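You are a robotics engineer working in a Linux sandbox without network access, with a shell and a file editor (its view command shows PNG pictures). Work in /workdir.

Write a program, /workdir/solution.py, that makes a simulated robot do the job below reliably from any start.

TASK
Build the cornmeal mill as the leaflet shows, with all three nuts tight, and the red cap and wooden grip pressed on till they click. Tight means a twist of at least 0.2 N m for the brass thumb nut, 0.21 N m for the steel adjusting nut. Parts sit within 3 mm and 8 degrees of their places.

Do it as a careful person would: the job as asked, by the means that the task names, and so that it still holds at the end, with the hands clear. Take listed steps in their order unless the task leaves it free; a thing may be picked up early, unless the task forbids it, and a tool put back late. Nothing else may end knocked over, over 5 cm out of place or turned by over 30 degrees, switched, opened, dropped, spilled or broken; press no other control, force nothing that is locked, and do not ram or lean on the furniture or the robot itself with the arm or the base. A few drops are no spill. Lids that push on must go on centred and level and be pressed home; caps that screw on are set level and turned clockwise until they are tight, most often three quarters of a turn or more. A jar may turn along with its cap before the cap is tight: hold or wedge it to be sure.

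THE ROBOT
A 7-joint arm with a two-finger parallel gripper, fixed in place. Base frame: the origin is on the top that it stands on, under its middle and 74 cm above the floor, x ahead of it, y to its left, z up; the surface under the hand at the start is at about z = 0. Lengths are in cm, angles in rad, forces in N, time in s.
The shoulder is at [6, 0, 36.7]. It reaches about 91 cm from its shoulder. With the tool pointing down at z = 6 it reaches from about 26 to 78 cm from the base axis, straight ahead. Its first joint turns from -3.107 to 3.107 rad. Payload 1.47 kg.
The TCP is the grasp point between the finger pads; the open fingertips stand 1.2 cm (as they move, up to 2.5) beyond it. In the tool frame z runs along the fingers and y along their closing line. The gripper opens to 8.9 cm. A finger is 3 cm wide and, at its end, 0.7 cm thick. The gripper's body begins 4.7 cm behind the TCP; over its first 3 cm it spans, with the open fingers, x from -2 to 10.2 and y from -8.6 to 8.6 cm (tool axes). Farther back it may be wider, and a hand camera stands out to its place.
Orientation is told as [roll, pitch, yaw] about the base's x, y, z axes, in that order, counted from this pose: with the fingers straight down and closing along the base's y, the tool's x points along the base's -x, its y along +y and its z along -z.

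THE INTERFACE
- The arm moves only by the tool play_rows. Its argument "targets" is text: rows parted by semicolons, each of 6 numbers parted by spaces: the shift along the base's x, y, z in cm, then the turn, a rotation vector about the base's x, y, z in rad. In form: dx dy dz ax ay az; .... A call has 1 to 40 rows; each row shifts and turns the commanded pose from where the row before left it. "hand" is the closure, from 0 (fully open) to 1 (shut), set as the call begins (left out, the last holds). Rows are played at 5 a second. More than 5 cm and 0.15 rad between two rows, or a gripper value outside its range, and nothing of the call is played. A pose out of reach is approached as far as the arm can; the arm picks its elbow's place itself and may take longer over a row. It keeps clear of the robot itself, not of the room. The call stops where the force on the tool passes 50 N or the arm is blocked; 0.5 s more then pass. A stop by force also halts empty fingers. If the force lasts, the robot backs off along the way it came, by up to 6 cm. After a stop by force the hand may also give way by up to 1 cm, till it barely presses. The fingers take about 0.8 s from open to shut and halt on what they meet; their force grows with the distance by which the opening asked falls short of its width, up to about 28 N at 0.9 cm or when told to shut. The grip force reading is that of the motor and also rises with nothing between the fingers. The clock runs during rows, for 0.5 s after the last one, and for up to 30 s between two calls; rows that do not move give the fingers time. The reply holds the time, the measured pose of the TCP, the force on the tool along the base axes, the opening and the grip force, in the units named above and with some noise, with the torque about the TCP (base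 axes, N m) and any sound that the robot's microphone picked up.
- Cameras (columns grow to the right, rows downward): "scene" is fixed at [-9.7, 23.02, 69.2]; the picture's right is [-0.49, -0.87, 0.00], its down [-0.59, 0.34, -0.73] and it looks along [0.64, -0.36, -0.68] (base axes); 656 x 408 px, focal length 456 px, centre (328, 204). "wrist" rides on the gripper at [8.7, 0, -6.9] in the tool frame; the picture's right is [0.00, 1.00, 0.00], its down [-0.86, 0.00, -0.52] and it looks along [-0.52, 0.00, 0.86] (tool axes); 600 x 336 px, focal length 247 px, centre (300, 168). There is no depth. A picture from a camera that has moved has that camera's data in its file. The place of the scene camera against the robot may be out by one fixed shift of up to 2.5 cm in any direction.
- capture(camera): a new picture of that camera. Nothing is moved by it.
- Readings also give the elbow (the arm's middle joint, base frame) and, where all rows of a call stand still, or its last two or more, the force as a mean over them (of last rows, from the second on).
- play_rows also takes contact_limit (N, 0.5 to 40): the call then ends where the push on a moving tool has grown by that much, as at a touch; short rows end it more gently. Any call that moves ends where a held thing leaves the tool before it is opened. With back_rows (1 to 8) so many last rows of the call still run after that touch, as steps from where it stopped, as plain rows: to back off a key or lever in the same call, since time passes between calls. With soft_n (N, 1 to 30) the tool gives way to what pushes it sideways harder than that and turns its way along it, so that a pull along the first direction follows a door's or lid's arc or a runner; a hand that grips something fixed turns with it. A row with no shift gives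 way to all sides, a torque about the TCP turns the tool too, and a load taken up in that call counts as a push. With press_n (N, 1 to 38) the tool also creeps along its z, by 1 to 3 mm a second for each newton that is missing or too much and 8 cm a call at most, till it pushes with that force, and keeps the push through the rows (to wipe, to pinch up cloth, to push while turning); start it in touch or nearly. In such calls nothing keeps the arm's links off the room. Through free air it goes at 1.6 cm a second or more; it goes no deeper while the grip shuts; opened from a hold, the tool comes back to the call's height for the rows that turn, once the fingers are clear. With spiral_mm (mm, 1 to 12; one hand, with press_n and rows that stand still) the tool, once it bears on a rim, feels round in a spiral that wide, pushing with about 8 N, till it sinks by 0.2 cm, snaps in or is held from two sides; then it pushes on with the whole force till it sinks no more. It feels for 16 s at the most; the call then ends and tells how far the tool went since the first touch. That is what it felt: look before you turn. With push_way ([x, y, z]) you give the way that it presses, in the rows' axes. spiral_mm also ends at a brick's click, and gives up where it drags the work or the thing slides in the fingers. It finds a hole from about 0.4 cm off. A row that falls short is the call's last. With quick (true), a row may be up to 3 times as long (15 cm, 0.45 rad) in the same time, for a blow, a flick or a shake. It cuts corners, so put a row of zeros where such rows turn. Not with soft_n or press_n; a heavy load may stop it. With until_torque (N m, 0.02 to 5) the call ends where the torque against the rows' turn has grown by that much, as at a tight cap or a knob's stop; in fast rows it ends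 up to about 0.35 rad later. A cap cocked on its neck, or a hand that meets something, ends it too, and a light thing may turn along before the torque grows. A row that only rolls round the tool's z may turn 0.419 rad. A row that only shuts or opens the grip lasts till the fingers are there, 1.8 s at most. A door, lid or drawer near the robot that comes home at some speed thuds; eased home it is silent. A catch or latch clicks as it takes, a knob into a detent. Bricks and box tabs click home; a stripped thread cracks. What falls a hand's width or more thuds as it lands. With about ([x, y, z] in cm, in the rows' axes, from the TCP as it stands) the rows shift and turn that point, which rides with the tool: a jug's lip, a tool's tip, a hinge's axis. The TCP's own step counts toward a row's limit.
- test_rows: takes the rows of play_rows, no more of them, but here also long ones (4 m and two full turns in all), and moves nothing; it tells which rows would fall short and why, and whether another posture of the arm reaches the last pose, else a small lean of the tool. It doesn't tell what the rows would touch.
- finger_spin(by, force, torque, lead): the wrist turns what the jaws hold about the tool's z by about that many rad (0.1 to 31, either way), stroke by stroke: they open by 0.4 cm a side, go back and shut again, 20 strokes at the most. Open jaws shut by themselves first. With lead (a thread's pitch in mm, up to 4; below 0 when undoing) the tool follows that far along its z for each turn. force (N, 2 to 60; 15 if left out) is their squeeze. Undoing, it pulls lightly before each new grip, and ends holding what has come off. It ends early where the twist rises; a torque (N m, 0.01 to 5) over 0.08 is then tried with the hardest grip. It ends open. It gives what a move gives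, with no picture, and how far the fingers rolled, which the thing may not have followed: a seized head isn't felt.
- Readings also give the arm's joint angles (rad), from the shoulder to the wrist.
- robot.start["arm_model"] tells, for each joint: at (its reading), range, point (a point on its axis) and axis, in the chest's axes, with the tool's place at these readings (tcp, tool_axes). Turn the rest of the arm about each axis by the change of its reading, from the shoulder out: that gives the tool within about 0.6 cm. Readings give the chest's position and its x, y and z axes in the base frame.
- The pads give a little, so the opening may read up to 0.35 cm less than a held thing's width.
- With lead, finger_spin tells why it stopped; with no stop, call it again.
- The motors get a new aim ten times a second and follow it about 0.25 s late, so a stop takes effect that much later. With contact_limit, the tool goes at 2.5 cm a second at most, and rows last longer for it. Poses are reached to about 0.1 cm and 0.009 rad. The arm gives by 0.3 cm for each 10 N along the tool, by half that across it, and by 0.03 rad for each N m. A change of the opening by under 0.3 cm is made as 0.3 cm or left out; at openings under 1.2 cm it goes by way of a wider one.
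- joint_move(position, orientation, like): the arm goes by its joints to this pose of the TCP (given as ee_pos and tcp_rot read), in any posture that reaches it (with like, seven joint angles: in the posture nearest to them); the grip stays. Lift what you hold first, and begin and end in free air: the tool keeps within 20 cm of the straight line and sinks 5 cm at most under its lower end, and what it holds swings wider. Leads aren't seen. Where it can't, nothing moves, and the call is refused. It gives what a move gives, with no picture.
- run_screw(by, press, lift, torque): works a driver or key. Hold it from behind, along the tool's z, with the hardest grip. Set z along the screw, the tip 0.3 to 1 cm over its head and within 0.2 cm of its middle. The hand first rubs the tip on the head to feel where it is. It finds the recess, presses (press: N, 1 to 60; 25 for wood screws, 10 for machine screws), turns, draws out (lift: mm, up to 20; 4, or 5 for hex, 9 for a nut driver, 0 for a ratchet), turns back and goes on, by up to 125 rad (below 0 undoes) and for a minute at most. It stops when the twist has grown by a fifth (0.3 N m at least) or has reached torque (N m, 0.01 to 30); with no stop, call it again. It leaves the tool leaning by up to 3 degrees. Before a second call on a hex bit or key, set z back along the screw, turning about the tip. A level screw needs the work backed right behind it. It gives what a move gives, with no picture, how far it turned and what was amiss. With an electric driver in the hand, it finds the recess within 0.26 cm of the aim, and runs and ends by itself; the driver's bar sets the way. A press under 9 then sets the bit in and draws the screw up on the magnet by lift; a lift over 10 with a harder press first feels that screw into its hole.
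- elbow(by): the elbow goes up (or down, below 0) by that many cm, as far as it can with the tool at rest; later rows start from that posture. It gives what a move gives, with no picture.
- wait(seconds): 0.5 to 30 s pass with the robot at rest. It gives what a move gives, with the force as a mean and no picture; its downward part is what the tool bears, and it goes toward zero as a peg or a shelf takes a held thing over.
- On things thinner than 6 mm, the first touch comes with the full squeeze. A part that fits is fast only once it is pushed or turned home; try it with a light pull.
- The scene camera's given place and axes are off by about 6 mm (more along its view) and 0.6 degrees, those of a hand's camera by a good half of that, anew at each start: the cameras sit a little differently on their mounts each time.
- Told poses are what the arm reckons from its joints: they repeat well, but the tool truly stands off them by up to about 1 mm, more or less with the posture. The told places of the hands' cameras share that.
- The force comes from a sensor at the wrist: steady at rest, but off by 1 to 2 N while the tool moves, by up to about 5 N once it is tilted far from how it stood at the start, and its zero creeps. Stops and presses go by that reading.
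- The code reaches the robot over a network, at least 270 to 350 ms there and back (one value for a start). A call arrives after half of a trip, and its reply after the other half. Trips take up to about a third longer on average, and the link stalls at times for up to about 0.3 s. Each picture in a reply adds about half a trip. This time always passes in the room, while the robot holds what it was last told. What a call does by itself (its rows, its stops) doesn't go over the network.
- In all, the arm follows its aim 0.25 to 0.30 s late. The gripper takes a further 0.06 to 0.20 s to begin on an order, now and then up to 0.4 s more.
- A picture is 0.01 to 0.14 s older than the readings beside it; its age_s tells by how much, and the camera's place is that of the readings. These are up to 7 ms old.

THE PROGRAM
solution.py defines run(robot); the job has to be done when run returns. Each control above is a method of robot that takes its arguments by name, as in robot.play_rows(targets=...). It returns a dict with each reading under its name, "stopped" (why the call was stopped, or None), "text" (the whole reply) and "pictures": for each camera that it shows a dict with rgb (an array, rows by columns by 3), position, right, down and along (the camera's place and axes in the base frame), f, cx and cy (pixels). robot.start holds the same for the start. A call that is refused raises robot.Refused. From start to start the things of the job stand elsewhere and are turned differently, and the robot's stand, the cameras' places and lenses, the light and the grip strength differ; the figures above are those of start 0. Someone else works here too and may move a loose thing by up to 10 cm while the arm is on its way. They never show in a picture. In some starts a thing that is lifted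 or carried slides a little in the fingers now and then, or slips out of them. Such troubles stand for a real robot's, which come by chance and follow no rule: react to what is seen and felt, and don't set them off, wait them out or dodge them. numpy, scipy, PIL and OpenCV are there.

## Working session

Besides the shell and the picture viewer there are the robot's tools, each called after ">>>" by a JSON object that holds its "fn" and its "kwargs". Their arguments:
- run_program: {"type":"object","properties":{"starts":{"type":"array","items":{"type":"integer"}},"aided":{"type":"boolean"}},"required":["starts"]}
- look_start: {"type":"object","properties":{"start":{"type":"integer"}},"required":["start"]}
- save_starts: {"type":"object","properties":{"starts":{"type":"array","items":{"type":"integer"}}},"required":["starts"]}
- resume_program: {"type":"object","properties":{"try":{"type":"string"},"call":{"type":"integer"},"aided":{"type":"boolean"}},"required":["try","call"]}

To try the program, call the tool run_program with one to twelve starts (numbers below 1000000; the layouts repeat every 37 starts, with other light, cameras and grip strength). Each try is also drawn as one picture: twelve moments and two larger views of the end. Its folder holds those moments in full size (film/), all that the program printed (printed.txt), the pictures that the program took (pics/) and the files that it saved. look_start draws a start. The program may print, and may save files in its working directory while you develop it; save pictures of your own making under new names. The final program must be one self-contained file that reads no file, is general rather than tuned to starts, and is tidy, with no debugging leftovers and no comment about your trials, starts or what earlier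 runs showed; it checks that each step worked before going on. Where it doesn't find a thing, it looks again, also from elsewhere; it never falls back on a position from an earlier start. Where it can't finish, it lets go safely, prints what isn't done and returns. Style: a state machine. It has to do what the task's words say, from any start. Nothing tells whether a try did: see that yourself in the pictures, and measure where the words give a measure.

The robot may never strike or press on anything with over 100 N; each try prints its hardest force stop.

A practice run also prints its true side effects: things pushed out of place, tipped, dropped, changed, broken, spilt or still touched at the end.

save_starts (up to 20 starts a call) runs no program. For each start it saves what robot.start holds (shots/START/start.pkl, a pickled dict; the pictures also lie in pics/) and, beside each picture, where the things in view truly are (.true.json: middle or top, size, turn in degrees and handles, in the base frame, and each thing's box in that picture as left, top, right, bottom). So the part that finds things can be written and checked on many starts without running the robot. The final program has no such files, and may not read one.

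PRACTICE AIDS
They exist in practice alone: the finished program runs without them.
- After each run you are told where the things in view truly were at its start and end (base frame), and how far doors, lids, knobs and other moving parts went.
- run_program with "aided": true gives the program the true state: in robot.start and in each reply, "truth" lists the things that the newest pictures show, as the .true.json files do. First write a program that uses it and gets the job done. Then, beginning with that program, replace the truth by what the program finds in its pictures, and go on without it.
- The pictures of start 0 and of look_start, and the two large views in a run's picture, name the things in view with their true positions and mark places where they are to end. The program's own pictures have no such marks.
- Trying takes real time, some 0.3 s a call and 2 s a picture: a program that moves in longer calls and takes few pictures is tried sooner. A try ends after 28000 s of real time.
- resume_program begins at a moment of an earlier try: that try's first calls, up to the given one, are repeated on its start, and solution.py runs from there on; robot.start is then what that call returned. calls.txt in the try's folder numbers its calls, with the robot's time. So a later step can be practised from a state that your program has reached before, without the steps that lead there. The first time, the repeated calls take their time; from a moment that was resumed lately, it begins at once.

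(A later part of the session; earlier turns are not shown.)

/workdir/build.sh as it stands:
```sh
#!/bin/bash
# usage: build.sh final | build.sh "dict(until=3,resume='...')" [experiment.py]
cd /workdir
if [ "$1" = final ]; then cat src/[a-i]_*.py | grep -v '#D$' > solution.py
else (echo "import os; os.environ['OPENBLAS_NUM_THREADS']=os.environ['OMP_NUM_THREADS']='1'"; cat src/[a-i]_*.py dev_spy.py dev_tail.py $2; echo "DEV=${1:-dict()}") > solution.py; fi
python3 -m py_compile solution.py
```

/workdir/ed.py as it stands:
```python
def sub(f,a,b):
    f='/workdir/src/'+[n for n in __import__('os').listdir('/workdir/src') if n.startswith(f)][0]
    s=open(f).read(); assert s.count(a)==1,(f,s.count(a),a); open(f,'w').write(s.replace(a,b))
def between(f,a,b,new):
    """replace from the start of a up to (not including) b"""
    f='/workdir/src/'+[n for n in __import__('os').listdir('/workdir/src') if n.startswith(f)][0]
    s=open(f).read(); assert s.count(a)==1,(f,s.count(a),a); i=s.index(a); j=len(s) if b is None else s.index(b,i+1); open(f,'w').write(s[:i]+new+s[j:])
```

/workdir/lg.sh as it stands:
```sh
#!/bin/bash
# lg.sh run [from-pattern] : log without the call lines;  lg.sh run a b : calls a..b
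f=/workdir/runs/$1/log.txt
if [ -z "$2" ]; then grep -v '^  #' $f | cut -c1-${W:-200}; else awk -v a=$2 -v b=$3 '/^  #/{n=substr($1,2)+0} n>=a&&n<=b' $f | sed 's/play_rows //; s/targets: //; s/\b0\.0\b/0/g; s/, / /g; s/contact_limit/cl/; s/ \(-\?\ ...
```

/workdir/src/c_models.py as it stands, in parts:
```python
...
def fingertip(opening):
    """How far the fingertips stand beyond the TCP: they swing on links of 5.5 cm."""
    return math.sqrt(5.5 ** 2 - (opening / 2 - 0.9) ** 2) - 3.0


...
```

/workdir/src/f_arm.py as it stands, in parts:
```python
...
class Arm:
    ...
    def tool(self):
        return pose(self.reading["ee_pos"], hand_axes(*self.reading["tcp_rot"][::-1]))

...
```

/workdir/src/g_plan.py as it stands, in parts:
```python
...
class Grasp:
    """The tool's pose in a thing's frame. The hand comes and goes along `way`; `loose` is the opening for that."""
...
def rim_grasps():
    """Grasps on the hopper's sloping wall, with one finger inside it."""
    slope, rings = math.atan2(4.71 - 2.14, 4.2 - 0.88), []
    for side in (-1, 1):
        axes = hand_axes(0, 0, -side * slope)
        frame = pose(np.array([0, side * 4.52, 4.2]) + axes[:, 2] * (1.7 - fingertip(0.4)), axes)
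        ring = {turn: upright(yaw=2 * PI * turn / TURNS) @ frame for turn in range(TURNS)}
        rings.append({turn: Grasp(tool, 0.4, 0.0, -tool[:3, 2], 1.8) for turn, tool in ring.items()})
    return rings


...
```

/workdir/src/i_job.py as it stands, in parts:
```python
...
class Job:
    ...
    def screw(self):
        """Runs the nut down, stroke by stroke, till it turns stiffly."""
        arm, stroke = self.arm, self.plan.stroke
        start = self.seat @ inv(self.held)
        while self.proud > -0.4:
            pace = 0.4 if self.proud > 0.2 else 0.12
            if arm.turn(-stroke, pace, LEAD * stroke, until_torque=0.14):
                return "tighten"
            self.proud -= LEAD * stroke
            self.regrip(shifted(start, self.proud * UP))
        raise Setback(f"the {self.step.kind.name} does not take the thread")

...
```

```bash
cd /workdir && cat > e1.py <<'EOF'
exec(open('/workdir/ed.py').read())
sub('g','np.array([0, side * 4.52, 4.2]) + axes[:, 2] * (1.7 - fingertip(0.4))','np.array([0, side * 4.35, 4.2]) + axes[:, 2] * (1.6 - fingertip(0.65))')
sub('g','Grasp(tool, 0.4, 0.0, -tool[:3, 2], 1.8)','Grasp(tool, 0.65, 0.0, -tool[:3, 2], 1.8)')
EOF
python3 e1.py; ./build.sh "dict(until=15,resume='/workdir/runs/029_start2/st_581.pkl',save=('insert','screw','press'))"
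```

```text
(no output)
```

>>> {"fn": "resume_program", "kwargs": {"try": "029_start2", "call": 581, "aided": true}}

```text
start 2: the program ran to its end; ended at 1610 s after 317 calls; force stops 0; side effects: none; picture: runs/030_start2/film.png
truly, at the start (base frame, cm): cornmeal mill base middle [48.4, 28.0, 10.3], turned 101.0 degrees; meal scoop box middle [30.8, 21.6, 1.8], turned 0.0 degrees; steel dowel middle [16.0, 40.5, 2.2], turned 0.0 degrees; steel dowel middle [21.0, 40.5, 2.2], turned 0.0 degrees; lower grinding burr middle [16.5, 32.5, 1.3], turned 0.0 degrees; bronze bearing middle [24.0, 32.5, 0.9], turned 0.0 degrees; upper grinding burr middle [31.2, 38.0, 4.7], turned 0.0 degrees; green burr housing middle [74.5, 39.0, 3.3], turned 0.0 degrees; cream hopper middle [82.2, 28.5, 2.5], turned 0.0 degrees; green crank middle [73.2, 2.2, 1.8], turned 152.0 degrees; black spacer middle [16.0, 18.0, 0.9], turned 0.0 degrees; brass thumb nut middle [16.0, 25.0, 1.3], turned 0.0 degrees; brass thumb nut middle [23.0, 25.0, 1.3], turned 0.0 degrees; steel adjusting nut middle [23.0, 18.0, 1.1], turned 0.0 degrees; red spindle cap middle [68.0, 21.5, 1.3], turned 0.0 degrees; wooden crank grip middle [69.0, 29.0, 2.8], turned 0.0 degrees
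truly, at the end (base frame, cm): cornmeal mill base middle [48.3, 28.0, 10.3], turned 101.0 degrees; meal scoop box middle [50.1, 28.3, 2.6], turned 101.0 degrees; upper grinding burr middle [46.6, 27.7, 12.4], turned 100.0 degrees; green burr housing middle [46.6, 27.7, 9.1], turned 101.0 degrees; cream hopper middle [46.6, 27.6, 13.1], turned 57.0 degrees; green crank middle [46.2, 31.2, 17.4], turned 97.0 degrees; black spacer middle [46.6, 27.7, 17.2], turned 27.0 degrees; brass thumb nut middle [48.1, 20.3, 7.8], turned -137.0 degrees; steel adjusting nut middle [46.6, 27.7, 18.4], turned -38.0 degrees; red spindle cap middle [46.6, 27.7, 20.4], turned 41.0 degrees; wooden crank grip middle [45.7, 35.1, 19.2], turned 11.0 degrees; mill leaflet middle [50.0, 54.7, 13.3], turned 0.0 degrees; speckled enamel tray middle [24.0, 29.0, 0.8], turned 0.0 degrees; pale yellow enamel tray middle [76.0, 29.0, 0.6], turned 0.0 degrees
```

```bash
cd /workdir && ./lg.sh 030_start2 | grep -v "^saved\|^== app\|^== grasp\|^== aim\|^== rel\|^== check\|^== ins"; grep -n -i "click\|sound\|heard" runs/030_start2/log.txt | cut -c1-420
```

```text
== choose hopper
confirm hopper 0.73 [-0.058  0.083  0.   ] -9.046097204645775e-13
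measure [-0.03  -0.013  0.018 -0.   ] (0.6638564707014797, 0.7873563218390804)
held [-0.027  0.015  0.002] [ 0.002 -0.001 -0.   ]
track [-0.086  0.015 -0.015 -0.003  0.016 -0.   ] (0.7330547784748247, 0.7528735632183908) (0.6610090377846857, 0.7873563218390804)
base 0.77 [0.005 0.023 0.028] [-0.001  0.    -0.   ]
rider 0.75 [-0.03   0.029  0.   ] -0.0009730028604586494
lowered True -0.08 [-0.025 -0.003] [0.7 0.  0.7]
check 0.88 0.9 [-0.014  0.04  -0.068] 0.2120870077373498
== choose crank
confirm crank 0.77 [-0.099  0.132  0.   ] -0.00020857829347997736
measure [-0.007 -0.002  0.037  0.004] (0.699555303680973, 0.7003891050583657)
held [-0.032 -0.    -0.001] [-0.     0.001  0.001]
track [ 0.025 -0.002 -0.092 -0.001 -0.008  0.002] (0.5662600519763418, 0.6848249027237354) (0.554748494343304, 0.6926070038910506)
base 0.82 [-0.002  0.024  0.011] [-0.    -0.001 -0.   ]
rider 0.44 [-0.028 -0.017  0.   ] 0.03675069430078892
lowered True 0.12 [0.042 0.07 ] [-0.3 -0.2  0.9]
check 0.67 0.91 [0.171 0.081 0.005] 0.0013957658240997262
== choose spacer
confirm spacer 0.8 [-0.018  0.074  0.   ] -4.2810199829546036e-13
measure [-0.004  0.     0.036  0.   ] (0.6167236789423923, 0.8368794326241135)
held [-0.007  0.003 -0.057] [ 0.    -0.005 -0.003]
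track [ 0.04  -0.001 -0.127  0.     0.025 -0.   ] (0.7391934709664114, 0.8156028368794326) (0.6663648617590316, 0.851063829787234)
base 0.73 [0.009 0.049 0.033] [-0.001 -0.001  0.003]
lowered True 0.07 [0.058 0.023] [-0.1 -0.8  1.1]
check 0.75 0.88 [ 0.104 -0.061  0.307] -0.04248415008644546
== choose adjusting nut
confirm adjusting nut 0.81 [-0.019 -0.004  0.   ] -1.9539925233402755e-13
measure [-0.002  0.006  0.024 -0.   ] (0.6715623054678869, 0.7891156462585034)
held [ 0.093  0.009 -0.057] [0.003 0.002 0.003]
track [ 0.129  0.003 -0.161 -0.     0.014 -0.   ] (0.7363211560238727, 0.7619047619047619) (0.7088050869345625, 0.7891156462585034)
base 0.76 [0.012 0.062 0.019] [-0.001 -0.     0.001]
lowered True 0.87 [-0.04  -0.061] [ 0.2 -0.1  0.3]
== screw adjusting nut
== tighten adjusting nut
twists [0.24 0.24 0.26 0.31 0.34] 0.31876875271147087
check 0.78 0.87 [0.043 0.057 0.139] 0.04148242553568693
== choose wooden grip
confirm wooden grip 0.74 [-0.067  0.009  0.   ] -2.944311461305915e-13
measure [-0.006 -0.004  0.018 -0.   ] (0.521352416571265, 0.8571428571428571)
held [-0.031  0.005 -0.061] [ 0.001 -0.003 -0.003]
track [ 0.188  0.002 -0.221  0.    -0.039  0.   ] (0.6087981406078351, 0.8432835820895522) (0.5425845443092273, 0.8571428571428571)
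base 0.77 [-0.032  0.038  0.03 ] [ 0.001 -0.001  0.001]
rider 0.75 [-0.055 -0.106  0.   ] -0.07358609220166024
lowered True 1.52 [0.079 0.002] [-0.2  1.6 12.6]
== press wooden grip
pressed False [ 0.029  0.056 -0.099]
check 0.74 0.86 [ 0.044 -0.507  0.223] 0.43135802149791846
== choose red cap
confirm red cap 0.86 [-0.066  0.003  0.   ] -1.1901590823981678e-13
measure [-0.005  0.     0.006  0.   ] (0.47360898788026884, 0.6373626373626373)
held [ 0.003 -0.007 -0.091] [-0.002 -0.001 -0.003]
track [ 0.12  -0.002 -0.095  0.    -0.045 -0.   ] (0.4775325280624757, 0.6043956043956044) (0.4092396649859743, 0.6593406593406593)
base 0.8 [0.011 0.025 0.032] [ 0.    -0.     0.001]
lowered True -0.03 [ 0.05  -0.019] [-0.8  0.9  4.6]
== press red cap
pressed False [-0.035 -0.075 -0.228]
check 0.8 0.79 [-0.005  0.008  0.064] -0.046054703115680606
== choose 
cpu 12
303:  #798 t1469.1 play_rows {targets: (3, [-0.04, -0.063, -0.215, 0.0, 0.0, 0.0])} -> [45.38, 35.0, 23.9] [-0.016, 0.002, 2.288] F [0.2, -0.6, 12.6] M [0.02, -0.02, 0.0] o 0.0 22.8   heard: snap || grip[45.6, 35.3, 19.1] y10 t1 z16.6
405:  #881 t1588.5 play_rows {targets: (2, [-0.036, -0.032, -0.09, 0.0, 0.0, 0.0])} -> [46.62, 27.62, 23.6] [-0.028, -0.003, 2.028] F [-1.2, 1.9, 24.5] M [0.03, 0.03, -0.01] o 0.0 22.1   heard: snap || cap[46.6, 27.7, 20.4] y41 t0 z19.5
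```

View /workdir/runs/030_start2/film.png

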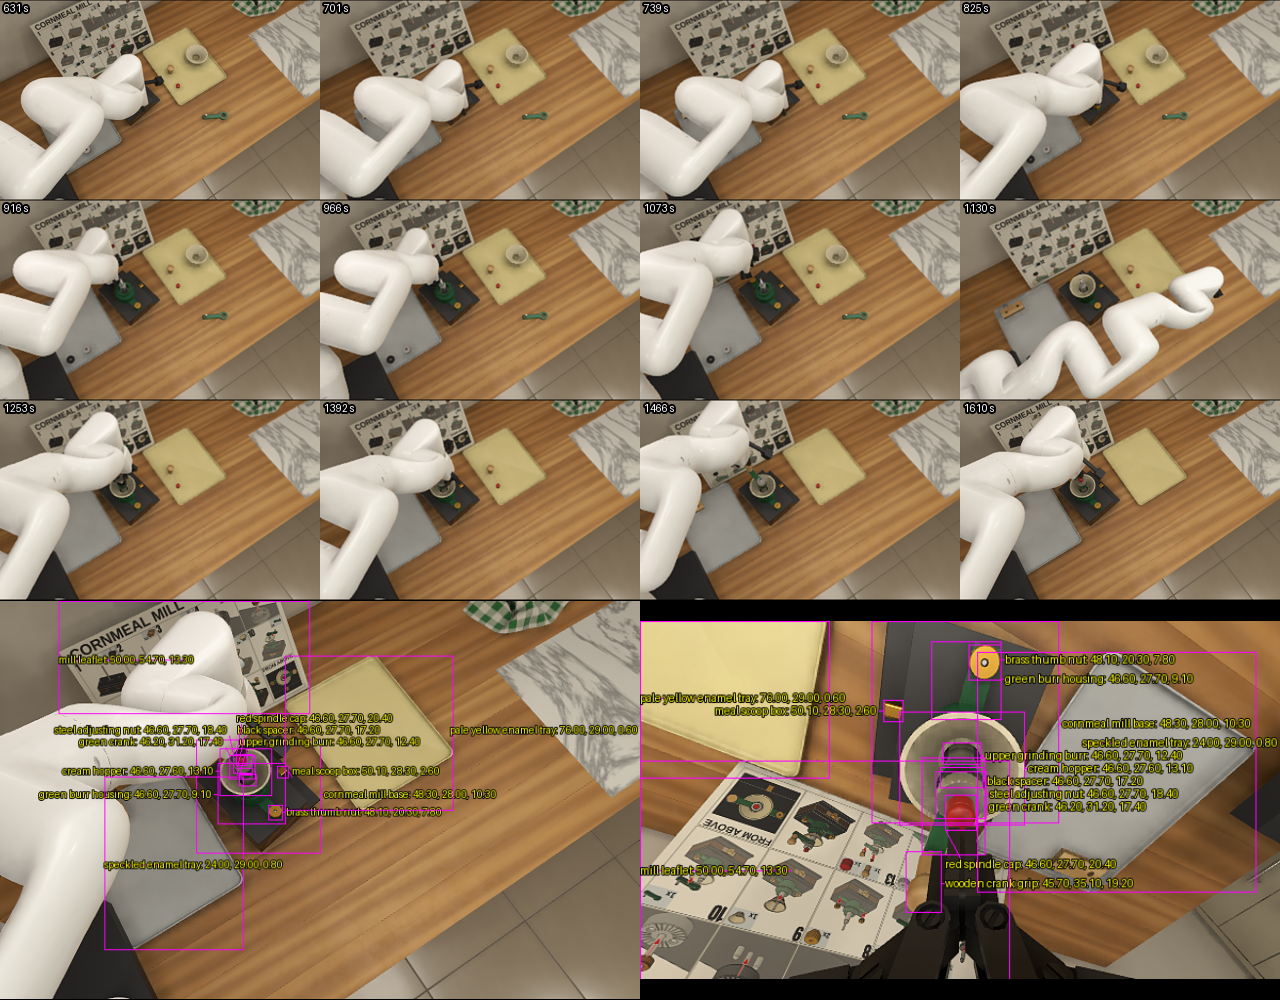

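```bash
cd /workdir
W=300 ./lg.sh 030_start2 582 920 | sed 's/stopped in row/STOP/; s/the force on the tool changed.*tool got//; s/until_torque/ut/; s/{(\([0-9]*\) /{/; s/ t[0-9.]* / /' | awk '/^== insert|^== press|^== tighten/{p=1} /^== check|^== screw/{p=0} p' | grep -v '^saved' | cut -c1-230 | awk '!(/^  #/ && /0 0 -.04\]/ && !/\|\|/)'
```

```text
== insert hopper
  #600 {[0 0 -1.2]) cl: 5} -> [48.66 23.36 25.62] [-0.658 0 -2.691] F [1.0 .2 -.7] M [-0.04 .1 .08] o .65 27.4    || hopper[46.6 27.7 22.8] y57 t1 z20.6
  #601 {[0 0 -.8]) cl: 3.5} -> [48.68 23.37 24.87] [-0.658 0 -2.691] F [0.9 0 -.8] M [-0.01 .1 .07] o .65 27.6    || hopper[46.6 27.7 22.1] y57 t1 z19.9
  #602 {[0 0 -7.69]) cl: 5} -> [48.66 23.31 17.11] [-0.658 0 -2.691] F [0.6 0 -.8] M [-0.02 .06 .04] o .65 27.6    || hopper[46.6 27.6 14.3] y57 t1 z12.1
  #603 {[0 0 -.8]) cl: 3.5} -> [48.7 23.32 16.36] [-0.658 0 -2.691] F [0.8 .1 -.6] M [-0.04 .08 .07] o .65 27.2    || hopper[46.6 27.6 13.5] y57 t1 z11.3
  #604 {[0 0 -.68]) cl: 3.5} -> [48.7 23.31 15.9] [-0.66 0 -2.691] F [0.7 0 .7] M [-0.02 .12 .07] o .65 27.3  STOP 9:   || hopper[46.6 27.6 13.1] y57 
lowered True -.08 [-0.025 -.003] [0.7 .  .7]
== release hopper
  #605 {[0 0 0]) hand: .7191011235955056} -> [48.7 23.31 15.89] [-0.66 0 -2.691] F [0.6 .3 -.1] M [-0.02 .07 .06] o 2.48 .1    || hopper[46.6 27.6 13.1] y57 t0 z11.0
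  #606 {[0.648 -1.403 1.972 .003 .002 -.002])} -> [49.4 21.92 17.87] [-0.658 0 -2.691] F [0.5 .2 -.4] M [0.01 .08 .05] o 2.48 .1    
== insert crank
  #628 {[0 0 -1.2]) cl: 5} -> [46.57 27.72 23.32] [0 -.002 2.061] F [0 0 -.7] M [-0.02 -.01 -.01] o 3.46 28.0    || crank[45.8 31.1 22.5] y103 t0 z20.7
  #629 {[0 0 -.8]) cl: 3.5} -> [46.61 27.74 22.59] [0 -.002 2.061] F [0 -.2 -.5] M [0.01 0 0] o 3.46 27.4    || crank[45.8 31.1 21.8] y103 t0 z20.0
  #630 {[0 0 -2.94]) cl: 5} -> [46.61 27.7 19.65] [0 -.002 2.061] F [-0.1 0 -.8] M [-0.02 -.02 0] o 3.46 27.9    || crank[45.9 31.1 18.9] y103 t0 z17.0
  #631 {[0 0 -.8]) cl: 3.5} -> [46.63 27.73 18.91] [0 -.002 2.061] F [-0.1 -.2 -.4] M [0.01 -.02 0] o 3.46 28.3    || crank[45.9 31.1 18.1] y103 t1 z16.2
  #632 {[0 0 -.47]) cl: 5} -> [46.61 27.73 18.45] [0 -.002 2.061] F [0 .1 -.7] M [-0.03 0 -.01] o 3.46 28.8    || crank[45.9 31.1 17.6] y103 t1 z15.7
  #633 {[0 0 -.6]) cl: 3.5} -> [46.63 27.78 18.16] [0 -.002 2.061] F [-0.3 -.2 .9] M [0.02 0 -.01] o 3.46 27.3  STOP 7:   || crank[45.9 31.2 17.4] y10
lowered True .12 [0.042 .07 ] [-0.3 -.2  .9]
== release crank
  #634 {[0 0 0]) hand: .4606741573033708} -> [46.63 27.77 18.15] [0 -.002 2.061] F [0 -.1 .3] M [0.02 0 0] o 4.75 0    || crank[45.9 31.2 17.2] y101 t5 z14.9
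  #635 {[0.045 .066 2.5 .001 .001 -.004])} -> [46.67 27.83 20.69] [-0.002 -.002 2.061] F [-0.2 .1 -.1] M [-0.01 -.03 -.01] o 4.75 .1    
== insert spacer
  #657 {[0 0 -1.2]) cl: 5} -> [46.68 27.77 23.74] [-0.002 -.248 -2.424] F [0 -.4 -.3] M [0.05 0 -.01] o 2.99 27.4    || spacer[46.7 27.8 21.2] y41 t0 z20.8
  #658 {[0 0 -.8]) cl: 3.5} -> [46.66 27.79 23.02] [-0.002 -.25 -2.424] F [-0.2 -.5 0] M [0.08 -.02 -.01] o 2.99 27.5    || spacer[46.6 27.8 20.5] y41 t0 z20.0
  #659 {[0 0 -2.94]) cl: 5} -> [46.64 27.78 20.04] [-0.002 -.25 -2.424] F [0.1 -.7 -.1] M [0.07 .02 -.03] o 2.99 28.1    || spacer[46.6 27.8 17.5] y41 t0 z17.1
  #660 {[0 0 -.6]) cl: 3.5} -> [46.7 27.78 19.77] [0 -.248 -2.424] F [-0.1 -.8 1.1] M [0.07 -.02 -.02] o 2.99 28.0  STOP 7:   || crank[45.9 31.1 17.4]
lowered True .07 [0.058 .023] [-0.1 -.8  1.1]
== release spacer
  #661 {[0 0 0]) hand: .5168539325842697} -> [46.7 27.78 19.77] [0 -.25 -2.424] F [-0.1 -.5 .2] M [0.09 -.02 -.02] o 4.28 0    || spacer[46.7 27.7 17.4] y42 t5 z16.7
  #662 {[0.073 .03 2.5 -.001 .003 .002])} -> [46.74 27.89 22.26] [0 -.248 -2.424] F [0 -.3 -.1] M [0.05 .01 -.03] o 4.28 .1    
== insert adjusting nut
  #684 {[0 0 -1.2]) cl: 5} -> [46.65 27.77 23.5] [0.003 -.002 -2.159] F [0 -.2 -.6] M [0.03 0 0] o 3.1 27.6    || nut[46.6 27.7 21.4] y-49 t0 z20.7
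  #685 {[0 0 -.8]) cl: 3.5} -> [46.67 27.78 22.77] [0.003 -.002 -2.159] F [0.3 .1 -.5] M [-0.01 .04 -.01] o 3.1 27.8    || nut[46.6 27.7 20.7] y-49 t0 z20.0
  #686 {[0 0 -2.09]) cl: 5} -> [46.66 27.77 21.27] [0.003 -.002 -2.159] F [0.2 -.1 .3] M [-0.01 .06 -.01] o 3.1 27.9  STOP 5:   || nut[46.6 27.7 19.1]
lowered True .87 [-0.04  -.061] [ .2 -.1  .3]
== tighten adjusting nut
  #743 {[0 0 0]) hand: .5056179775280898} -> [46.61 27.66 20.3] [0.003 .002 1.25] F [0.1 .2 -.1] M [-0.03 .01 0] o 4.43 0    
  #744 {[0 0 0 0 0 2.876])} -> [46.63 27.68 20.31] [0.007 .005 -2.15] F [0.2 .2 -.3] M [-0.03 .02 -.01] o 4.43 .1    
  #745 {[0.04 .062 .42 -.004 .002 0])} -> [46.67 27.79 20.71] [0.007 -.004 -2.152] F [0.1 .2 -.4] M [-0.03 .01 -.01] o 4.43 .1    
  #746 {[0 0 0]) hand: 1.0} -> [46.66 27.79 20.71] [0.007 -.004 -2.152] F [-0.4 .3 -.1] M [0.02 .04 -.01] o 3.2 28.0    
  #747 {[0 0 0 0 0 -.04])} -> [46.66 27.79 20.71] [0.007 -.003 -2.182] F [0.1 0 -.4] M [-0.01 .01 .3] o 3.2 28.2    || crank[46.1 31.2 17.4] y98 t0 z15.6; nut[46.6 27.7 18.4] y-36 t0 z17.7
  #748 {[0 0 0 0 0 -.04])} -> [46.67 27.79 20.71] [0.007 -.004 -2.222] F [0.3 -.2 0] M [0.01 .04 .25] o 3.2 28.1    || nut[46.6 27.7 18.4] y-37 t0 z17.7
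  #749 {[0 0 0 0 0 -.04])} -> [46.67 27.79 20.71] [0.007 -.004 -2.264] F [0.4 -.2 -.1] M [-0.01 0 .23] o 3.2 27.3    || spacer[46.6 27.7 17.2] y27 t0 z16.8
  #755 {[0 0 0 0 0 -.04])} -> [46.7 27.79 20.7] [0.005 -.006 -2.501] F [0.4 -.3 -.4] M [0.01 .01 .33] o 3.1 28.0    || nut[46.6 27.7 18.4] y-38 t0 z17.7
twists [0.24 .24 .26 .31 .34] .31876875271147087
  #756 {[0 0 0]) hand: .5056179775280898} -> [46.7 27.78 20.7] [0.005 -.005 -2.515] F [0.1 -.1 -.4] M [0.01 .01 -.01] o 4.32 .1    
  #757 {[0.006 -.033 2.48 -.004 .002 .018])} -> [46.65 27.67 23.21] [0.005 -.007 -2.498] F [-0.2 0 -.2] M [0 -.03 -.01] o 4.32 .1    
== insert wooden grip
  #778 {[0 0 -1.2]) cl: 5} -> [45.35 34.95 24.19] [0.005 .002 -2.431] F [0 -.2 -.1] M [0.04 -.01 0] o 2.95 27.5    || grip[45.4 35.0 21.7] y11 t0 z19.3
  #779 {[0 0 -.8]) cl: 3.5} -> [45.43 35.05 23.93] [0.004 .003 -2.431] F [0.3 .5 1.0] M [0.04 -.03 -.01] o 2.95 27.5  STOP 8:   || grip[45.5 35.1 21.
  #780 {[-0.109 -.119 -.399])} -> [45.32 34.98 23.92] [0.002 .01 -2.431] F [0.9 2.1 5.0] M [0.1 -.02 0] o 2.95 28.0    || grip[45.4 35.0 21.4] y11 t1 z19.0
  #781 {[-0.08 -.113 -.293])} -> [45.11 34.77 23.32] [0.002 .004 -2.431] F [-0.7 1.3 1.8] M [0.08 -.02 .01] o 2.95 28.2    || grip[45.3 34.9 20.8] y11 t9 z18.1
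  #782 {[0.101 .066 -.362])} -> [45.24 34.81 23.25] [0 .003 -2.428] F [-2.1 -.7 7.4] M [-0.01 .1 -.03] o 2.95 28.4    || crank[46.1 31.2 17.4] y98 t1 z15.5; grip[45.4 34.9 20.8] y11 t8 z18.1
  #783 {[-0.072 -.033 -.398])} -> [45.38 34.86 23.19] [0.002 .011 -2.428] F [-0.7 -.1 10.5] M [-0.01 .07 -.02] o 2.95 28.3    || burr[46.6 27.7 12.4] y100 t0 z8.1; crank[46.2 31.2 17.3] y97 t1 z15.5; grip[45.5 35.0 20.7] y11 t8 z1
  #784 {[-0.07 -.037 -.187])} -> [45.4 34.89 23.14] [0.002 .012 -2.428] F [-0.6 .7 11.7] M [-0.02 .03 0] o 2.95 27.9    || grip[45.5 35.0 20.7] y11 t7 z18.0
  #785 {[0.002 -.027 -.06])} -> [45.4 34.93 23.12] [0.002 .014 -2.428] F [-0.9 .4 13.0] M [-0.02 .03 -.01] o 2.95 28.0    || burr[46.6 27.7 12.4] y100 t1 z8.1; grip[45.5 35.0 20.6] y11 t7 z18.0
  #786 {[0.007 .008 -.013])} -> [45.38 34.93 23.12] [0 .016 -2.426] F [-0.2 1.6 12.6] M [0 .01 0] o 2.95 28.4    
lowered True 1.52 [0.079 .002] [-0.2  1.6 12.6]
== release wooden grip
  #787 {[0 0 0]) hand: .5168539325842697} -> [45.38 34.91 23.14] [0 .016 -2.428] F [0.4 .2 -.1] M [-0.02 .06 -.01] o 4.28 .1    || crank[46.2 31.2 17.4] y97 t0 z15.5; grip[45.7 35.2 19.3] y10 t0 z16.9
  #788 {[0.23 .186 3.402 .01 -.01 .001])} -> [45.36 34.87 25.65] [0 .016 -2.428] F [0.2 -.2 -.4] M [0.04 .04 0] o 4.28 .1    
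== press wooden grip
  #789 {[-0.058 .001 2.958 -.001 0 -0])} -> [45.29 34.83 28.55] [0 .016 -2.428] F [0.3 0 -.5] M [0 .04 -.01] o 4.28 .1    
  #790 joint_move {like: [0.73 .22 0 1.88 0 1.03 1.58]} -> [45.42 34.98 28.59] [0.003 .005 2.286] F [0 -.1 -.2] M [0.02 0 -.01] o 4.28 0 [0.754 .229 -.03 1.876 .002 1.04 1.581]   
  #791 {[0.013 .011 -1.164])} -> [45.47 35.01 27.42] [-0.002 .003 2.288] F [-0.1 .2 -.1] M [0 -.03 -.01] o 4.28 .3    
  #792 {[0 0 0]) hand: 1.0} -> [45.43 35.0 27.37] [-0.002 .002 2.288] F [0.2 .2 -.3] M [-0.02 .02 0] o 0 23.1    
  #793 {[0 0 -1.6]) cl: 4} -> [45.39 34.97 25.78] [-0.002 .002 2.288] F [0 .2 -.1] M [-0.02 0 -.01] o 0 23.5    
  #794 {[0 0 -2.317]) cl: 4} -> [45.45 34.98 24.13] [-0.002 .002 2.288] F [-0.1 -.2 1.2] M [-0.04 .01 0] o 0 22.9  STOP 33:   || grip[45.7 35.2 19.3]
  #795 {[-0.101 -.085 -.383])} -> [45.4 35.0 24.09] [-0.007 .004 2.288] F [0.5 -1.0 5.8] M [-0.02 -.02 -.01] o 0 23.1    || crank[46.2 31.2 17.4] y97 t1 z15.5; grip[45.7 35.2 19.2] y10 t1 z16.8
  #796 {[-0.107 -.043 -.337])} -> [45.35 35.03 24.08] [-0.01 .003 2.288] F [0.6 -1.0 8.4] M [0.05 .01 -.01] o 0 23.3    || grip[45.7 35.3 19.2] y10 t1 z16.8
  #797 {[-0.05 -.041 -.182])} -> [45.31 35.05 24.04] [-0.014 .002 2.288] F [0.5 -.4 11.0] M [0.04 -.01 0] o 0 21.8    || crank[46.1 31.3 17.3] y97 t1 z15.4; grip[45.6 35.3 19.2] y10 t2 z16.7
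  #798 {[-0.04 -.063 -.215])} -> [45.38 35.0 23.9] [-0.016 .002 2.288] F [0.2 -.6 12.6] M [0.02 -.02 0] o 0 22.8   heard: snap || grip[45.6 35.3 19.1] y10 t1 z16.6
  #799 {[-0.021 -.022 -.237])} -> [45.37 35.01 23.88] [-0.019 .002 2.288] F [0.2 0 15.1] M [0.03 -.03 0] o 0 22.5    || grip[45.6 35.3 19.0] y10 t1 z16.6
  #800 {[-0.041 -.06 -.193])} -> [45.37 35.01 23.86] [-0.022 .002 2.288] F [-0.4 -.1 17.9] M [0.04 -.06 -.02] o 0 22.4    || crank[46.2 31.3 17.3] y97 t1 z15.4; grip[45.7 35.3 19.0] y10 t1 z16.6
  #801 {[-0.033 -.047 -.194])} -> [45.38 35.01 23.85] [-0.024 .002 2.288] F [-0.1 .4 18.9] M [0.07 -.06 -.03] o 0 22.7    || grip[45.7 35.3 19.0] y10 t2 z16.6
  #802 {[-0.025 -.03 -.089])} -> [45.35 35.04 23.84] [-0.026 .002 2.288] F [-0.5 .5 19.9] M [0.05 -.08 -.02] o 0 23.2    || crank[46.2 31.3 17.3] y97 t2 z15.4
  #803 {[-0.005 -.023 -.07])} -> [45.36 35.05 23.83] [-0.028 0 2.289] F [-1.0 -.2 21.6] M [0.06 -.06 -.05] o 0 23.1    
  #804 {[-0.02 -.008 -.111])} -> [45.38 35.06 23.81] [-0.028 0 2.287] F [-1.7 -.6 23.2] M [0.04 -.05 -.1] o 0 22.1    || spacer[46.6 27.7 17.3] y27 t0 z16.8
  #805 {[-0.01 -.018 -.11])} -> [45.39 35.06 23.81] [-0.03 0 2.287] F [-1.3 .1 24.3] M [0.06 -.05 -.1] o 0 22.8    
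  #806 {[-0.028 -.039 -.086])} -> [45.39 35.06 23.81] [-0.03 0 2.287] F [-1.3 .2 24.2] M [0.07 -.06 -.09] o 0 23.2    
  #807 {[0.003 -.002 .006])} -> [45.39 35.06 23.81] [-0.03 0 2.287] F [-1.3 .1 24.2] M [0.08 -.08 -.09] o 0 22.6    
  #808 {[-0.001 .003 .001])} -> [45.39 35.07 23.81] [-0.031 0 2.287] F [-1.2 .3 24.1] M [0.07 -.06 -.09] o 0 22.4    
  #809 {[0 -.004 .004])} -> [45.39 35.07 23.81] [-0.031 0 2.287] F [-1.2 .3 24.2] M [0.07 -.08 -.09] o 0 22.7    
  #810 {[-0.002 -.002 -.007])} -> [45.39 35.07 23.81] [-0.031 0 2.287] F [-1.1 .3 24.1] M [0.07 -.07 -.08] o 0 22.5    
  #811 {[-0.001 .002 .005])} -> [45.4 35.07 23.81] [-0.031 0 2.287] F [-1.1 .4 24.1] M [0.06 -.07 -.08] o 0 22.6    
  #812 {[0.001 -.003 -.001])} -> [45.4 35.07 23.81] [-0.031 0 2.287] F [-1.1 .4 24.1] M [0.06 -.07 -.07] o 0 22.5    
  #813 {[0 0 0])} -> [45.4 35.07 23.81] [-0.031 0 2.287] F [-1.1 .3 24.3] M [0.08 -.08 -.07] o 0 22.3    
  #814 {[-0.004 0 -.012])} -> [45.4 35.07 23.81] [-0.031 0 2.287] F [-1.1 .4 24.1] M [0.06 -.08 -.07] o 0 23.1    
  #815 {[0.004 -0 .012])} -> [45.4 35.07 23.81] [-0.031 0 2.287] F [-1.0 .5 24.0] M [0.06 -.07 -.06] o 0 22.8    
  #816 {[-0.001 -.001 .004])} -> [45.4 35.07 23.81] [-0.031 0 2.287] F [-1.0 .5 24.0] M [0.06 -.07 -.07] o 0 22.3    
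  #817 {[0 0 0])} -> [45.4 35.08 23.81] [-0.031 0 2.287] F [-0.9 .5 24.0] M [0.07 -.07 -.06] o 0 22.5    
  #818 {[-0.003 .001 -.001])} -> [45.4 35.08 23.81] [-0.031 0 2.287] F [-0.9 .5 24.2] M [0.06 -.07 -.06] o 0 22.8    
  #819 {[-0.004 -.003 -.013])} -> [45.4 35.08 23.81] [-0.031 0 2.288] F [-0.9 .5 24.0] M [0.08 -.08 -.05] o 0 22.5    
  #820 {[0.004 .003 .013])} -> [45.4 35.08 23.81] [-0.031 0 2.288] F [-0.8 .5 24.0] M [0.08 -.08 -.05] o 0 23.2    
  #821 {[-0.003 .001 -.001])} -> [45.42 35.07 23.81] [-0.031 0 2.288] F [-0.8 .6 24.0] M [0.06 -.07 -.05] o 0 23.0    
  #822 {[0.001 -.003 -.001])} -> [45.42 35.07 23.81] [-0.031 0 2.288] F [-0.8 .5 24.0] M [0.07 -.07 -.04] o 0 23.2    
  #823 {[-0.001 .003 .001])} -> [45.42 35.07 23.81] [-0.031 0 2.288] F [-0.7 .6 23.9] M [0.06 -.07 -.04] o 0 22.5    
  #824 {[-0.001 -.001 .004])} -> [45.42 35.07 23.81] [-0.031 0 2.288] F [-0.6 .7 24.1] M [0.05 -.06 -.04] o 0 22.3    
  #825 {[-0.006 -.006 -.015])} -> [45.41 35.06 23.8] [-0.033 0 2.288] F [-0.6 1.2 24.9] M [0.08 -.08 -.04] o 0 22.5    
  #826 {[-0.011 -.029 -.071])} -> [45.41 35.06 23.8] [-0.033 0 2.288] F [-0.5 1.1 24.8] M [0.09 -.08 -.03] o 0 22.6    
  #827 {[-0.002 .006 .006])} -> [45.41 35.06 23.8] [-0.033 0 2.288] F [-0.5 1.2 25.0] M [0.07 -.07 -.03] o 0 23.0    
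  #828 {[-0.003 -.007 -.014])} -> [45.41 35.06 23.8] [-0.033 0 2.288] F [-0.4 1.1 25.1] M [0.09 -.06 -.03] o 0 23.0    
  #829 {[-0.006 .002 -.007])} -> [45.41 35.06 23.8] [-0.033 0 2.288] F [-0.5 1.1 24.7] M [0.09 -.08 -.02] o 0 22.7    
  #830 {[0.01 .006 .027])} -> [45.41 35.06 23.8] [-0.033 0 2.288] F [-0.6 1.1 24.8] M [0.09 -.08 -.02] o 0 22.9    
  #831 {[0.001 -.002 -.005])} -> [45.41 35.06 23.8] [-0.033 0 2.288] F [-0.5 1.2 24.9] M [0.08 -.07 -.02] o 0 22.6    
  #832 {[-0.004 -.004 -.009])} -> [45.41 35.06 23.8] [-0.033 0 2.288] F [-0.6 1.2 25.0] M [0.08 -.09 -.02] o 0 22.5    
  #833 {[0.001 -.002 -.005])} -> [45.41 35.06 23.8] [-0.033 0 2.288] F [-0.4 1.2 24.7] M [0.08 -.07 -.02] o 0 23.0    
  #834 {[-0.001 .006 .018])} -> [45.41 35.06 23.8] [-0.033 0 2.288] F [-0.5 1.2 24.9] M [0.09 -.08 -.02] o 0 22.4    
pressed False [ .029  .056 -.099]
  #835 {[0.508 .515 1.938])} -> [45.43 35.02 23.96] [-0.005 .002 2.288] F [0.4 .4 2.7] M [0 -.02 .01] o 0 22.8    || grip[45.7 35.2 19.1] y10 t1 z16.7
  #836 {[0 0 2.0])} -> [45.37 34.96 25.87] [-0.002 .002 2.288] F [0.1 .1 -.4] M [-0.01 .03 0] o 0 23.0    || crank[46.2 31.3 17.4] y97 t1 z15.5; grip[45.7 35.2 19.1] y11 t1 z16.7
== insert red cap
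  #859 {[0 0 -1.2]) cl: 5} -> [46.22 27.22 23.98] [-0.002 .252 -2.428] F [0.2 .4 -.1] M [-0.05 .03 -.02] o 1.8 27.9    || cap[46.7 27.6 21.6] y41 t0 z20.7
  #860 {[0 0 -.8]) cl: 3.5} -> [46.21 27.22 23.19] [-0.002 .252 -2.428] F [0.3 .7 -.1] M [-0.1 .05 -.02] o 1.8 27.8    || cap[46.7 27.7 20.8] y41 t0 z20.0; grip[45.7 35.2 19.2] y11 t0 z16.7
  #861 {[0 0 -.6]) cl: 3.5} -> [46.2 27.24 22.89] [-0.004 .252 -2.428] F [-0.5 .8 .3] M [-0.08 .02 -.02] o 1.8 27.8  STOP 8:   || cap[46.7 27.7 20.5] 
  #862 {[-0.083 -.072 -.308])} -> [46.2 27.24 22.88] [-0.004 .257 -2.428] F [-0.8 .9 4.6] M [-0.04 .03 -.02] o 1.8 27.6    
lowered True -.03 [ .05  -.019] [-0.8  .9  4.6]
== release red cap
  #863 {[0 0 0]) hand: .651685393258427} -> [46.18 27.23 22.88] [-0.004 .255 -2.428] F [0.1 .7 -.3] M [-0.09 .01 -.02] o 3.1 .1    || grip[45.7 35.1 19.2] y11 t0 z16.8
  #864 {[0.109 .024 2.798 .005 -.004 0])} -> [46.24 27.15 25.4] [-0.004 .255 -2.43] F [0.5 .6 -.2] M [-0.07 .07 -.02] o 3.1 0    
== press red cap
  #865 {[0.033 -.092 2.956 -.003 .002 -0])} -> [46.25 27.02 28.31] [-0.004 .255 -2.43] F [0.4 .3 -.8] M [-0.02 .04 -.01] o 3.1 0    
  #866 joint_move {like: [0.6 .12 0 2.03 0 .99 1.72]} -> [46.7 27.64 28.34] [-0.002 .002 2.025] F [0.1 0 -.3] M [0 .01 -.01] o 3.1 0 [0.522 .117 .079 2.032 -.014 .991 1.723]   
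  #867 {[0.003 .002 -2.558])} -> [46.67 27.66 25.76] [-0.002 .002 2.026] F [0.1 .3 -.3] M [-0.03 0 -.01] o 3.1 0    
  #868 {[0 0 0]) hand: 1.0} -> [46.66 27.67 25.77] [-0.002 .002 2.026] F [0 .2 -.3] M [-0.03 -.01 -.01] o 0 22.4    
  #869 {[0 0 -1.6]) cl: 4} -> [46.68 27.68 24.19] [-0.002 .002 2.026] F [0.4 .1 -.1] M [-0.01 .05 -.01] o 0 22.2    
  #870 {[0 0 -.769]) cl: 4} -> [46.72 27.69 23.78] [-0.002 .002 2.026] F [-0.2 .3 1.1] M [-0.05 .03 -.01] o 0 22.5  STOP 11:   
  #871 {[-0.111 -.083 -.364])} -> [46.69 27.64 23.76] [-0.005 0 2.026] F [-0.4 .8 4.9] M [0 .02 -.01] o 0 22.0    
  #872 {[-0.068 -.068 -.257])} -> [46.69 27.65 23.74] [-0.011 0 2.026] F [-0.3 .3 9.2] M [-0.01 .02 -.02] o 0 21.8    
  #873 {[-0.092 -.041 -.284])} -> [46.69 27.65 23.73] [-0.014 0 2.027] F [-0.5 .6 11.8] M [-0.02 .04 -.01] o 0 22.4    
  #874 {[-0.045 -.046 -.172])} -> [46.68 27.63 23.71] [-0.016 -.002 2.027] F [-1.0 .9 14.6] M [-0.03 .05 -.02] o 0 22.3    
  #875 {[-0.04 -.049 -.192])} -> [46.68 27.62 23.71] [-0.019 -.002 2.028] F [-1.2 1.2 17.4] M [-0.02 .08 -.01] o 0 21.5    
  #876 {[-0.049 -.048 -.177])} -> [46.69 27.63 23.7] [-0.021 -.002 2.028] F [-1.9 1.1 18.9] M [-0.04 .06 -.02] o 0 21.8    || cap[46.7 27.7 20.5] y41 t1 z19.6
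  #877 {[-0.011 -.02 -.092])} -> [46.68 27.61 23.7] [-0.023 -.003 2.028] F [-1.2 1.9 20.2] M [-0.02 .09 -.02] o 0 21.9    
  #878 {[-0.045 -.039 -.096])} -> [46.68 27.6 23.69] [-0.023 -.003 2.028] F [-1.6 1.6 21.8] M [-0.02 .1 -.01] o 0 22.2    
  #879 {[-0.022 -.013 -.105])} -> [46.68 27.62 23.69] [-0.024 -.002 2.026] F [-1.0 .7 23.2] M [-0.02 .1 -.01] o 0 21.7    
  #880 {[-0.049 .011 -.085])} -> [46.66 27.6 23.69] [-0.028 -.003 2.028] F [-0.5 1.3 24.4] M [0.01 .09 -.01] o 0 22.1    
  #881 {[-0.036 -.032 -.09])} -> [46.62 27.62 23.6] [-0.028 -.003 2.028] F [-1.2 1.9 24.5] M [0.03 .03 -.01] o 0 22.1   heard: snap || cap[46.6 27.7 20.4] y41 t0 z19.5
  #882 {[0.02 -.026 -.09])} -> [46.63 27.62 23.59] [-0.026 -.004 2.028] F [-2.8 1.4 26.3] M [0.02 .07 -.01] o 0 22.0    
  #883 {[0.008 -.013 -.101])} -> [46.63 27.63 23.59] [-0.026 -.004 2.028] F [-3.8 .8 28.2] M [0 .09 -.01] o 0 22.2    
  #884 {[-0.012 -.01 -.102])} -> [46.62 27.62 23.59] [-0.03 -.005 2.03] F [-3.3 1.6 29.3] M [0.03 .09 -.01] o 0 22.0    
  #885 {[-0.034 -.039 -.082])} -> [46.63 27.62 23.59] [-0.03 -.005 2.03] F [-4.1 1.2 31.1] M [0 .1 -.01] o 0 21.3    
  #886 {[-0.015 -.015 -.099])} -> [46.63 27.62 23.59] [-0.03 -.005 2.03] F [-5.1 .5 32.9] M [0.01 .11 -.01] o 0 22.2    
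  #887 {[-0.01 -.006 -.095])} -> [46.62 27.62 23.59] [-0.033 -.005 2.03] F [-3.5 .7 33.8] M [0.02 .1 0] o 0 21.8    
  #888 {[-0.065 -.012 -.076])} -> [46.62 27.62 23.59] [-0.033 -.005 2.028] F [-3.5 .8 33.7] M [0.01 .1 0] o 0 22.3    
  #889 {[0.002 -.002 .002])} -> [46.62 27.62 23.59] [-0.033 -.005 2.028] F [-3.4 .8 33.7] M [0.01 .1 -.01] o 0 22.1    
  #890 {[-0.003 0 -.001])} -> [46.62 27.62 23.59] [-0.033 -.005 2.028] F [-3.4 .8 33.8] M [0.01 .09 0] o 0 22.1    
  #891 {[-0.002 -.001 -.006])} -> [46.62 27.62 23.58] [-0.033 -.005 2.028] F [-4.3 .3 35.5] M [0 .11 -.01] o 0 22.8    
  #892 {[-0.01 -.01 -.101])} -> [46.62 27.62 23.58] [-0.035 -.005 2.028] F [-5.1 -.4 37.3] M [-0.02 .14 -.01] o 0 21.6    
  #893 {[-0.014 -.003 -.091])} -> [46.61 27.62 23.58] [-0.033 -.005 2.028] F [-5.2 -.5 37.4] M [0 .13 -.01] o 0 22.0    
pressed False [-0.035 -.075 -.228]
  #894 {[0.701 .566 2.555])} -> [46.62 27.6 23.65] [-0.004 .002 2.026] F [0.6 .3 .9] M [0.03 .01 -.01] o 0 23.2    
  #895 {[0 0 2.0])} -> [46.57 27.68 25.58] [-0.004 .002 2.026] F [0.3 -.1 -.1] M [0.02 .03 -.01] o 0 22.4    
```

```bash
cd /workdir && W=400 ./lg.sh 030_start2 686 746 | grep -o '^  #[0-9]*\|M \[[^]]*\]\|crank\[.*\|STOP\|stopped in row [0-9]*' | tr '\n' ' ' | sed 's/  #/\n#/g' | grep 'crank\|stopped' | cut -c1-220; cat pf.py; cat u2.py | head -40
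```

```text
#686 M [-0.01 .06 -.01] stopped in row 5 
#727 M [0 -.02 .03] crank[45.9 31.2 17.2] y101 t4 z15.1; spacer[46.6 27.7 17.3] y42 t4 z16.8; nut[46.6 27.7 18.6] y130 t0 z17.9 
#732 M [-0.02 -.06 .03] crank[45.9 31.2 17.3] y101 t3 z15.2; spacer[46.6 27.7 17.3] y41 t3 z16.8; nut[46.6 27.7 18.5] y-51 t0 z17.8 
#737 M [-0.04 -.01 .04] crank[46.0 31.2 17.3] y100 t1 z15.4; spacer[46.6 27.7 17.3] y37 t1 z16.8; nut[46.6 27.7 18.4] y129 t0 z17.7 
#741 M [-0.01 0 -.02] crank[46.0 31.2 17.4] y100 t1 z15.4 
#742 M [-0.06 .04 -.25] stopped in row 8 crank[46.1 31.2 17.4] y99 t0 z15.6; spacer[46.6 27.7 17.2] y28 t0 z16.8; nut[46.6 27.7 18.4] y-35 t0 z17.7 
# joint fit of shape parameters and per-run unknowns
exec(open('vt.py').read())
def raw(shape,eye,step):
    f=[e for p in shape.pieces for e in p.edges(eye,step)]
    return np.vstack([e[0] for e in f]),np.vstack([e[1] for e in f])
def pfit(P,sp,groups,radii=(3,2,1.5,1.5,1.5),verbose=True):
    """P dict params; sp dict of prior sd; groups: list of dict(u=array, sd=array, items=[(view, make(P)->Shape, place(u)->pose in camera, screens, bare)])"""
    names=[n for n in P if sp.get(n,0.3)>0]; P0=dict(P); P=dict(P); n=len(names)
    offs=np.cumsum([n]+[len(g['u']) for g in groups]); N=offs[-1]
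    for radius in radii:
        cache={}
        def shp(make,k):
            if (make,k) not in cache: cache[make,k]=make(P if k is None else {**P,k:P[k]+1e-4})
            return cache[make,k]
        E,J,Wt=[],[],[]
        for gi,g in enumerate(groups):
            for view,make,place,screens,bare in g['items']:
                T=place(g['u']); eye=inv(T)[:3,3]; s=shp(make,None); step=max(s.step,1.5*apply(T,s.middle)[2]/view.focal)
                pts,tan=raw(s,eye,step); c=apply(T,pts); uv=view.pixels(c); al=view.pixels(apply(T,pts+.01*tan))-uv
                m=view.inside(uv)&(c[:,2]>2)&~s.hides(pts,eye)
                if not bare and m.any(): m[m]=~view.screened(apply(view.camera@T,pts[m]),screens)
                if m.sum()<6: continue
                uv,al=uv[m],al[m]; al/=np.linalg.norm(al,axis=1)[:,None]+1e-12; nr=np.c_[al[:,1],-al[:,0]]
                off,cl=view.nearest_edges(uv,nr,radius); j=np.zeros((len(uv),N))
                for i,k in enumerate(names):
                    q=raw(shp(make,k),eye,step)[0]
                    if len(q)==len(pts): j[:,i]=np.sum((view.pixels(apply(T,q[m]))-uv)*nr,1)*1e4
                for i,d in enumerate(np.eye(len(g['u']))):
                    j[:,offs[gi]+i]=np.sum((view.pixels(apply(place(g['u']+1e-4*d),pts[m]))-uv)*nr,1)*1e4
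                E.append(-off); J.append(j); Wt.append(cl**2)
        E,J,Wt=np.concatenate(E),np.vstack(J),np.concatenate(Wt)
        sd=np.r_[[sp.get(k,0.3) for k in names],np.concatenate([g['sd'] for g in groups])]; x=np.r_[[P[k]-P0[k] for k in names],np.concatenate([g['u'] for g in groups])]
        pr=2/sd**2; ch=np.zeros(N)
        for _ in range(8):
            r=Wt/(1+((E+J@ch)/max(.5,radius/4))**2); H=J.T@(J*r[:,None])+np.diag(pr); ch=-np.linalg.solve(H,J.T@(r*E)+pr*x)
        for i,k in enumerate(names): P[k]+=ch[i]
        for gi,g in enumerate(groups): g['u']=g['u']+ch[offs[gi]:offs[gi+1]]
    C=np.sqrt(np.diag(np.linalg.inv(H)))
    if verbose: print(' '.join(f'{k}={P[k]:.3f}({C[i]:.3f})' for i,k in enumerate(names)),'| rms',np.sqrt(np.sum(r*E**2)/r.sum()).round(3),'n',len(E))
    return P
exec(open('pf.py').read())
def mk(p):
    g=p
    return Shape([block(-g['ax'],g['ax'],g['ay'],g['ab'],g['a0'],g['a1']), block(-g['hx'],g['hx'],-g['hy'],g['hy'],g['st'],g['deck']),
     block(-g['wx'],-g['sx'],-g['wy'],g['wy'],g['a1'],g['st']), block(g['sx'],g['wx'],-g['wy'],g['wy'],g['a1'],g['st']),
     block(-3.5,3.5,2.2,6.48,g['a1'],g['st'],shown=False), Round(g['sr'],g['deck'],g['tip'],rims=(False,True))]
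    +[Hole(g['hr'],g['deck'],(x,0)) for x in (-g['dx'],g['dx'])]+[Round(g['tr'],g['deck'],8.36,at=(x,0),rims=(False,False)) for x in (-g['tx'],g['tx'])],0.4)
P=dict(ax=9.48,ay=-10,ab=6.48,a0=.55,a1=1.2,hx=9.48,hy=6.48,st=4.45,deck=6.15,wx=9.48,wy=6.48,sx=3.47,sr=.39,tip=20.4,hr=.49,dx=1.8,tr=.245,tx=7.5,f0=0,f1=.68,f2=.11,f3=.14,f4=1.42)
import functools
@functools.lru_cache(None)
def fm(o):
    def f(p):
        FD[:]=[p['f%d'%k] for k in range(5)]; return finger_edges(o)
    return f
groups=[]
for r in ['010_start%d'%k for k in (0,2,13,15,16,18)]:
    W,D=loadw(r); V=loadv(D); B=W.first(BASE); items=[]
    cor=lambda u,c=D['cor']:c@pose(u[6:9],rot(u[9:12]))
    for i,v in enumerate(V):
        items.append((v,mk,lambda u,v=v,B=B,cor=cor:inv(v.told@cor(u))@nudged(B.frame,u),W.screens(B),False))
        if 4<=i<10: items.append((v,fm(v.exact_opening),lambda u,cor=cor:inv(CAMERA_MOUNT@cor(u)),(),True))
    groups.append(dict(u=np.zeros(12),sd=np.array((1,1,.03,3e-4,3e-4,.05,.4,.4,.6,.01,.01,.01)),items=items,r=r,B=B,D=D))
P=pfit(P,{},groups)
for g in groups: print(g['r'],g['u'],err(BASE,nudged(g['B'].frame,g['u']),g['D']['truth']),(g['D']['cor']@pose(g['u'][6:9]))[:3,3])
```

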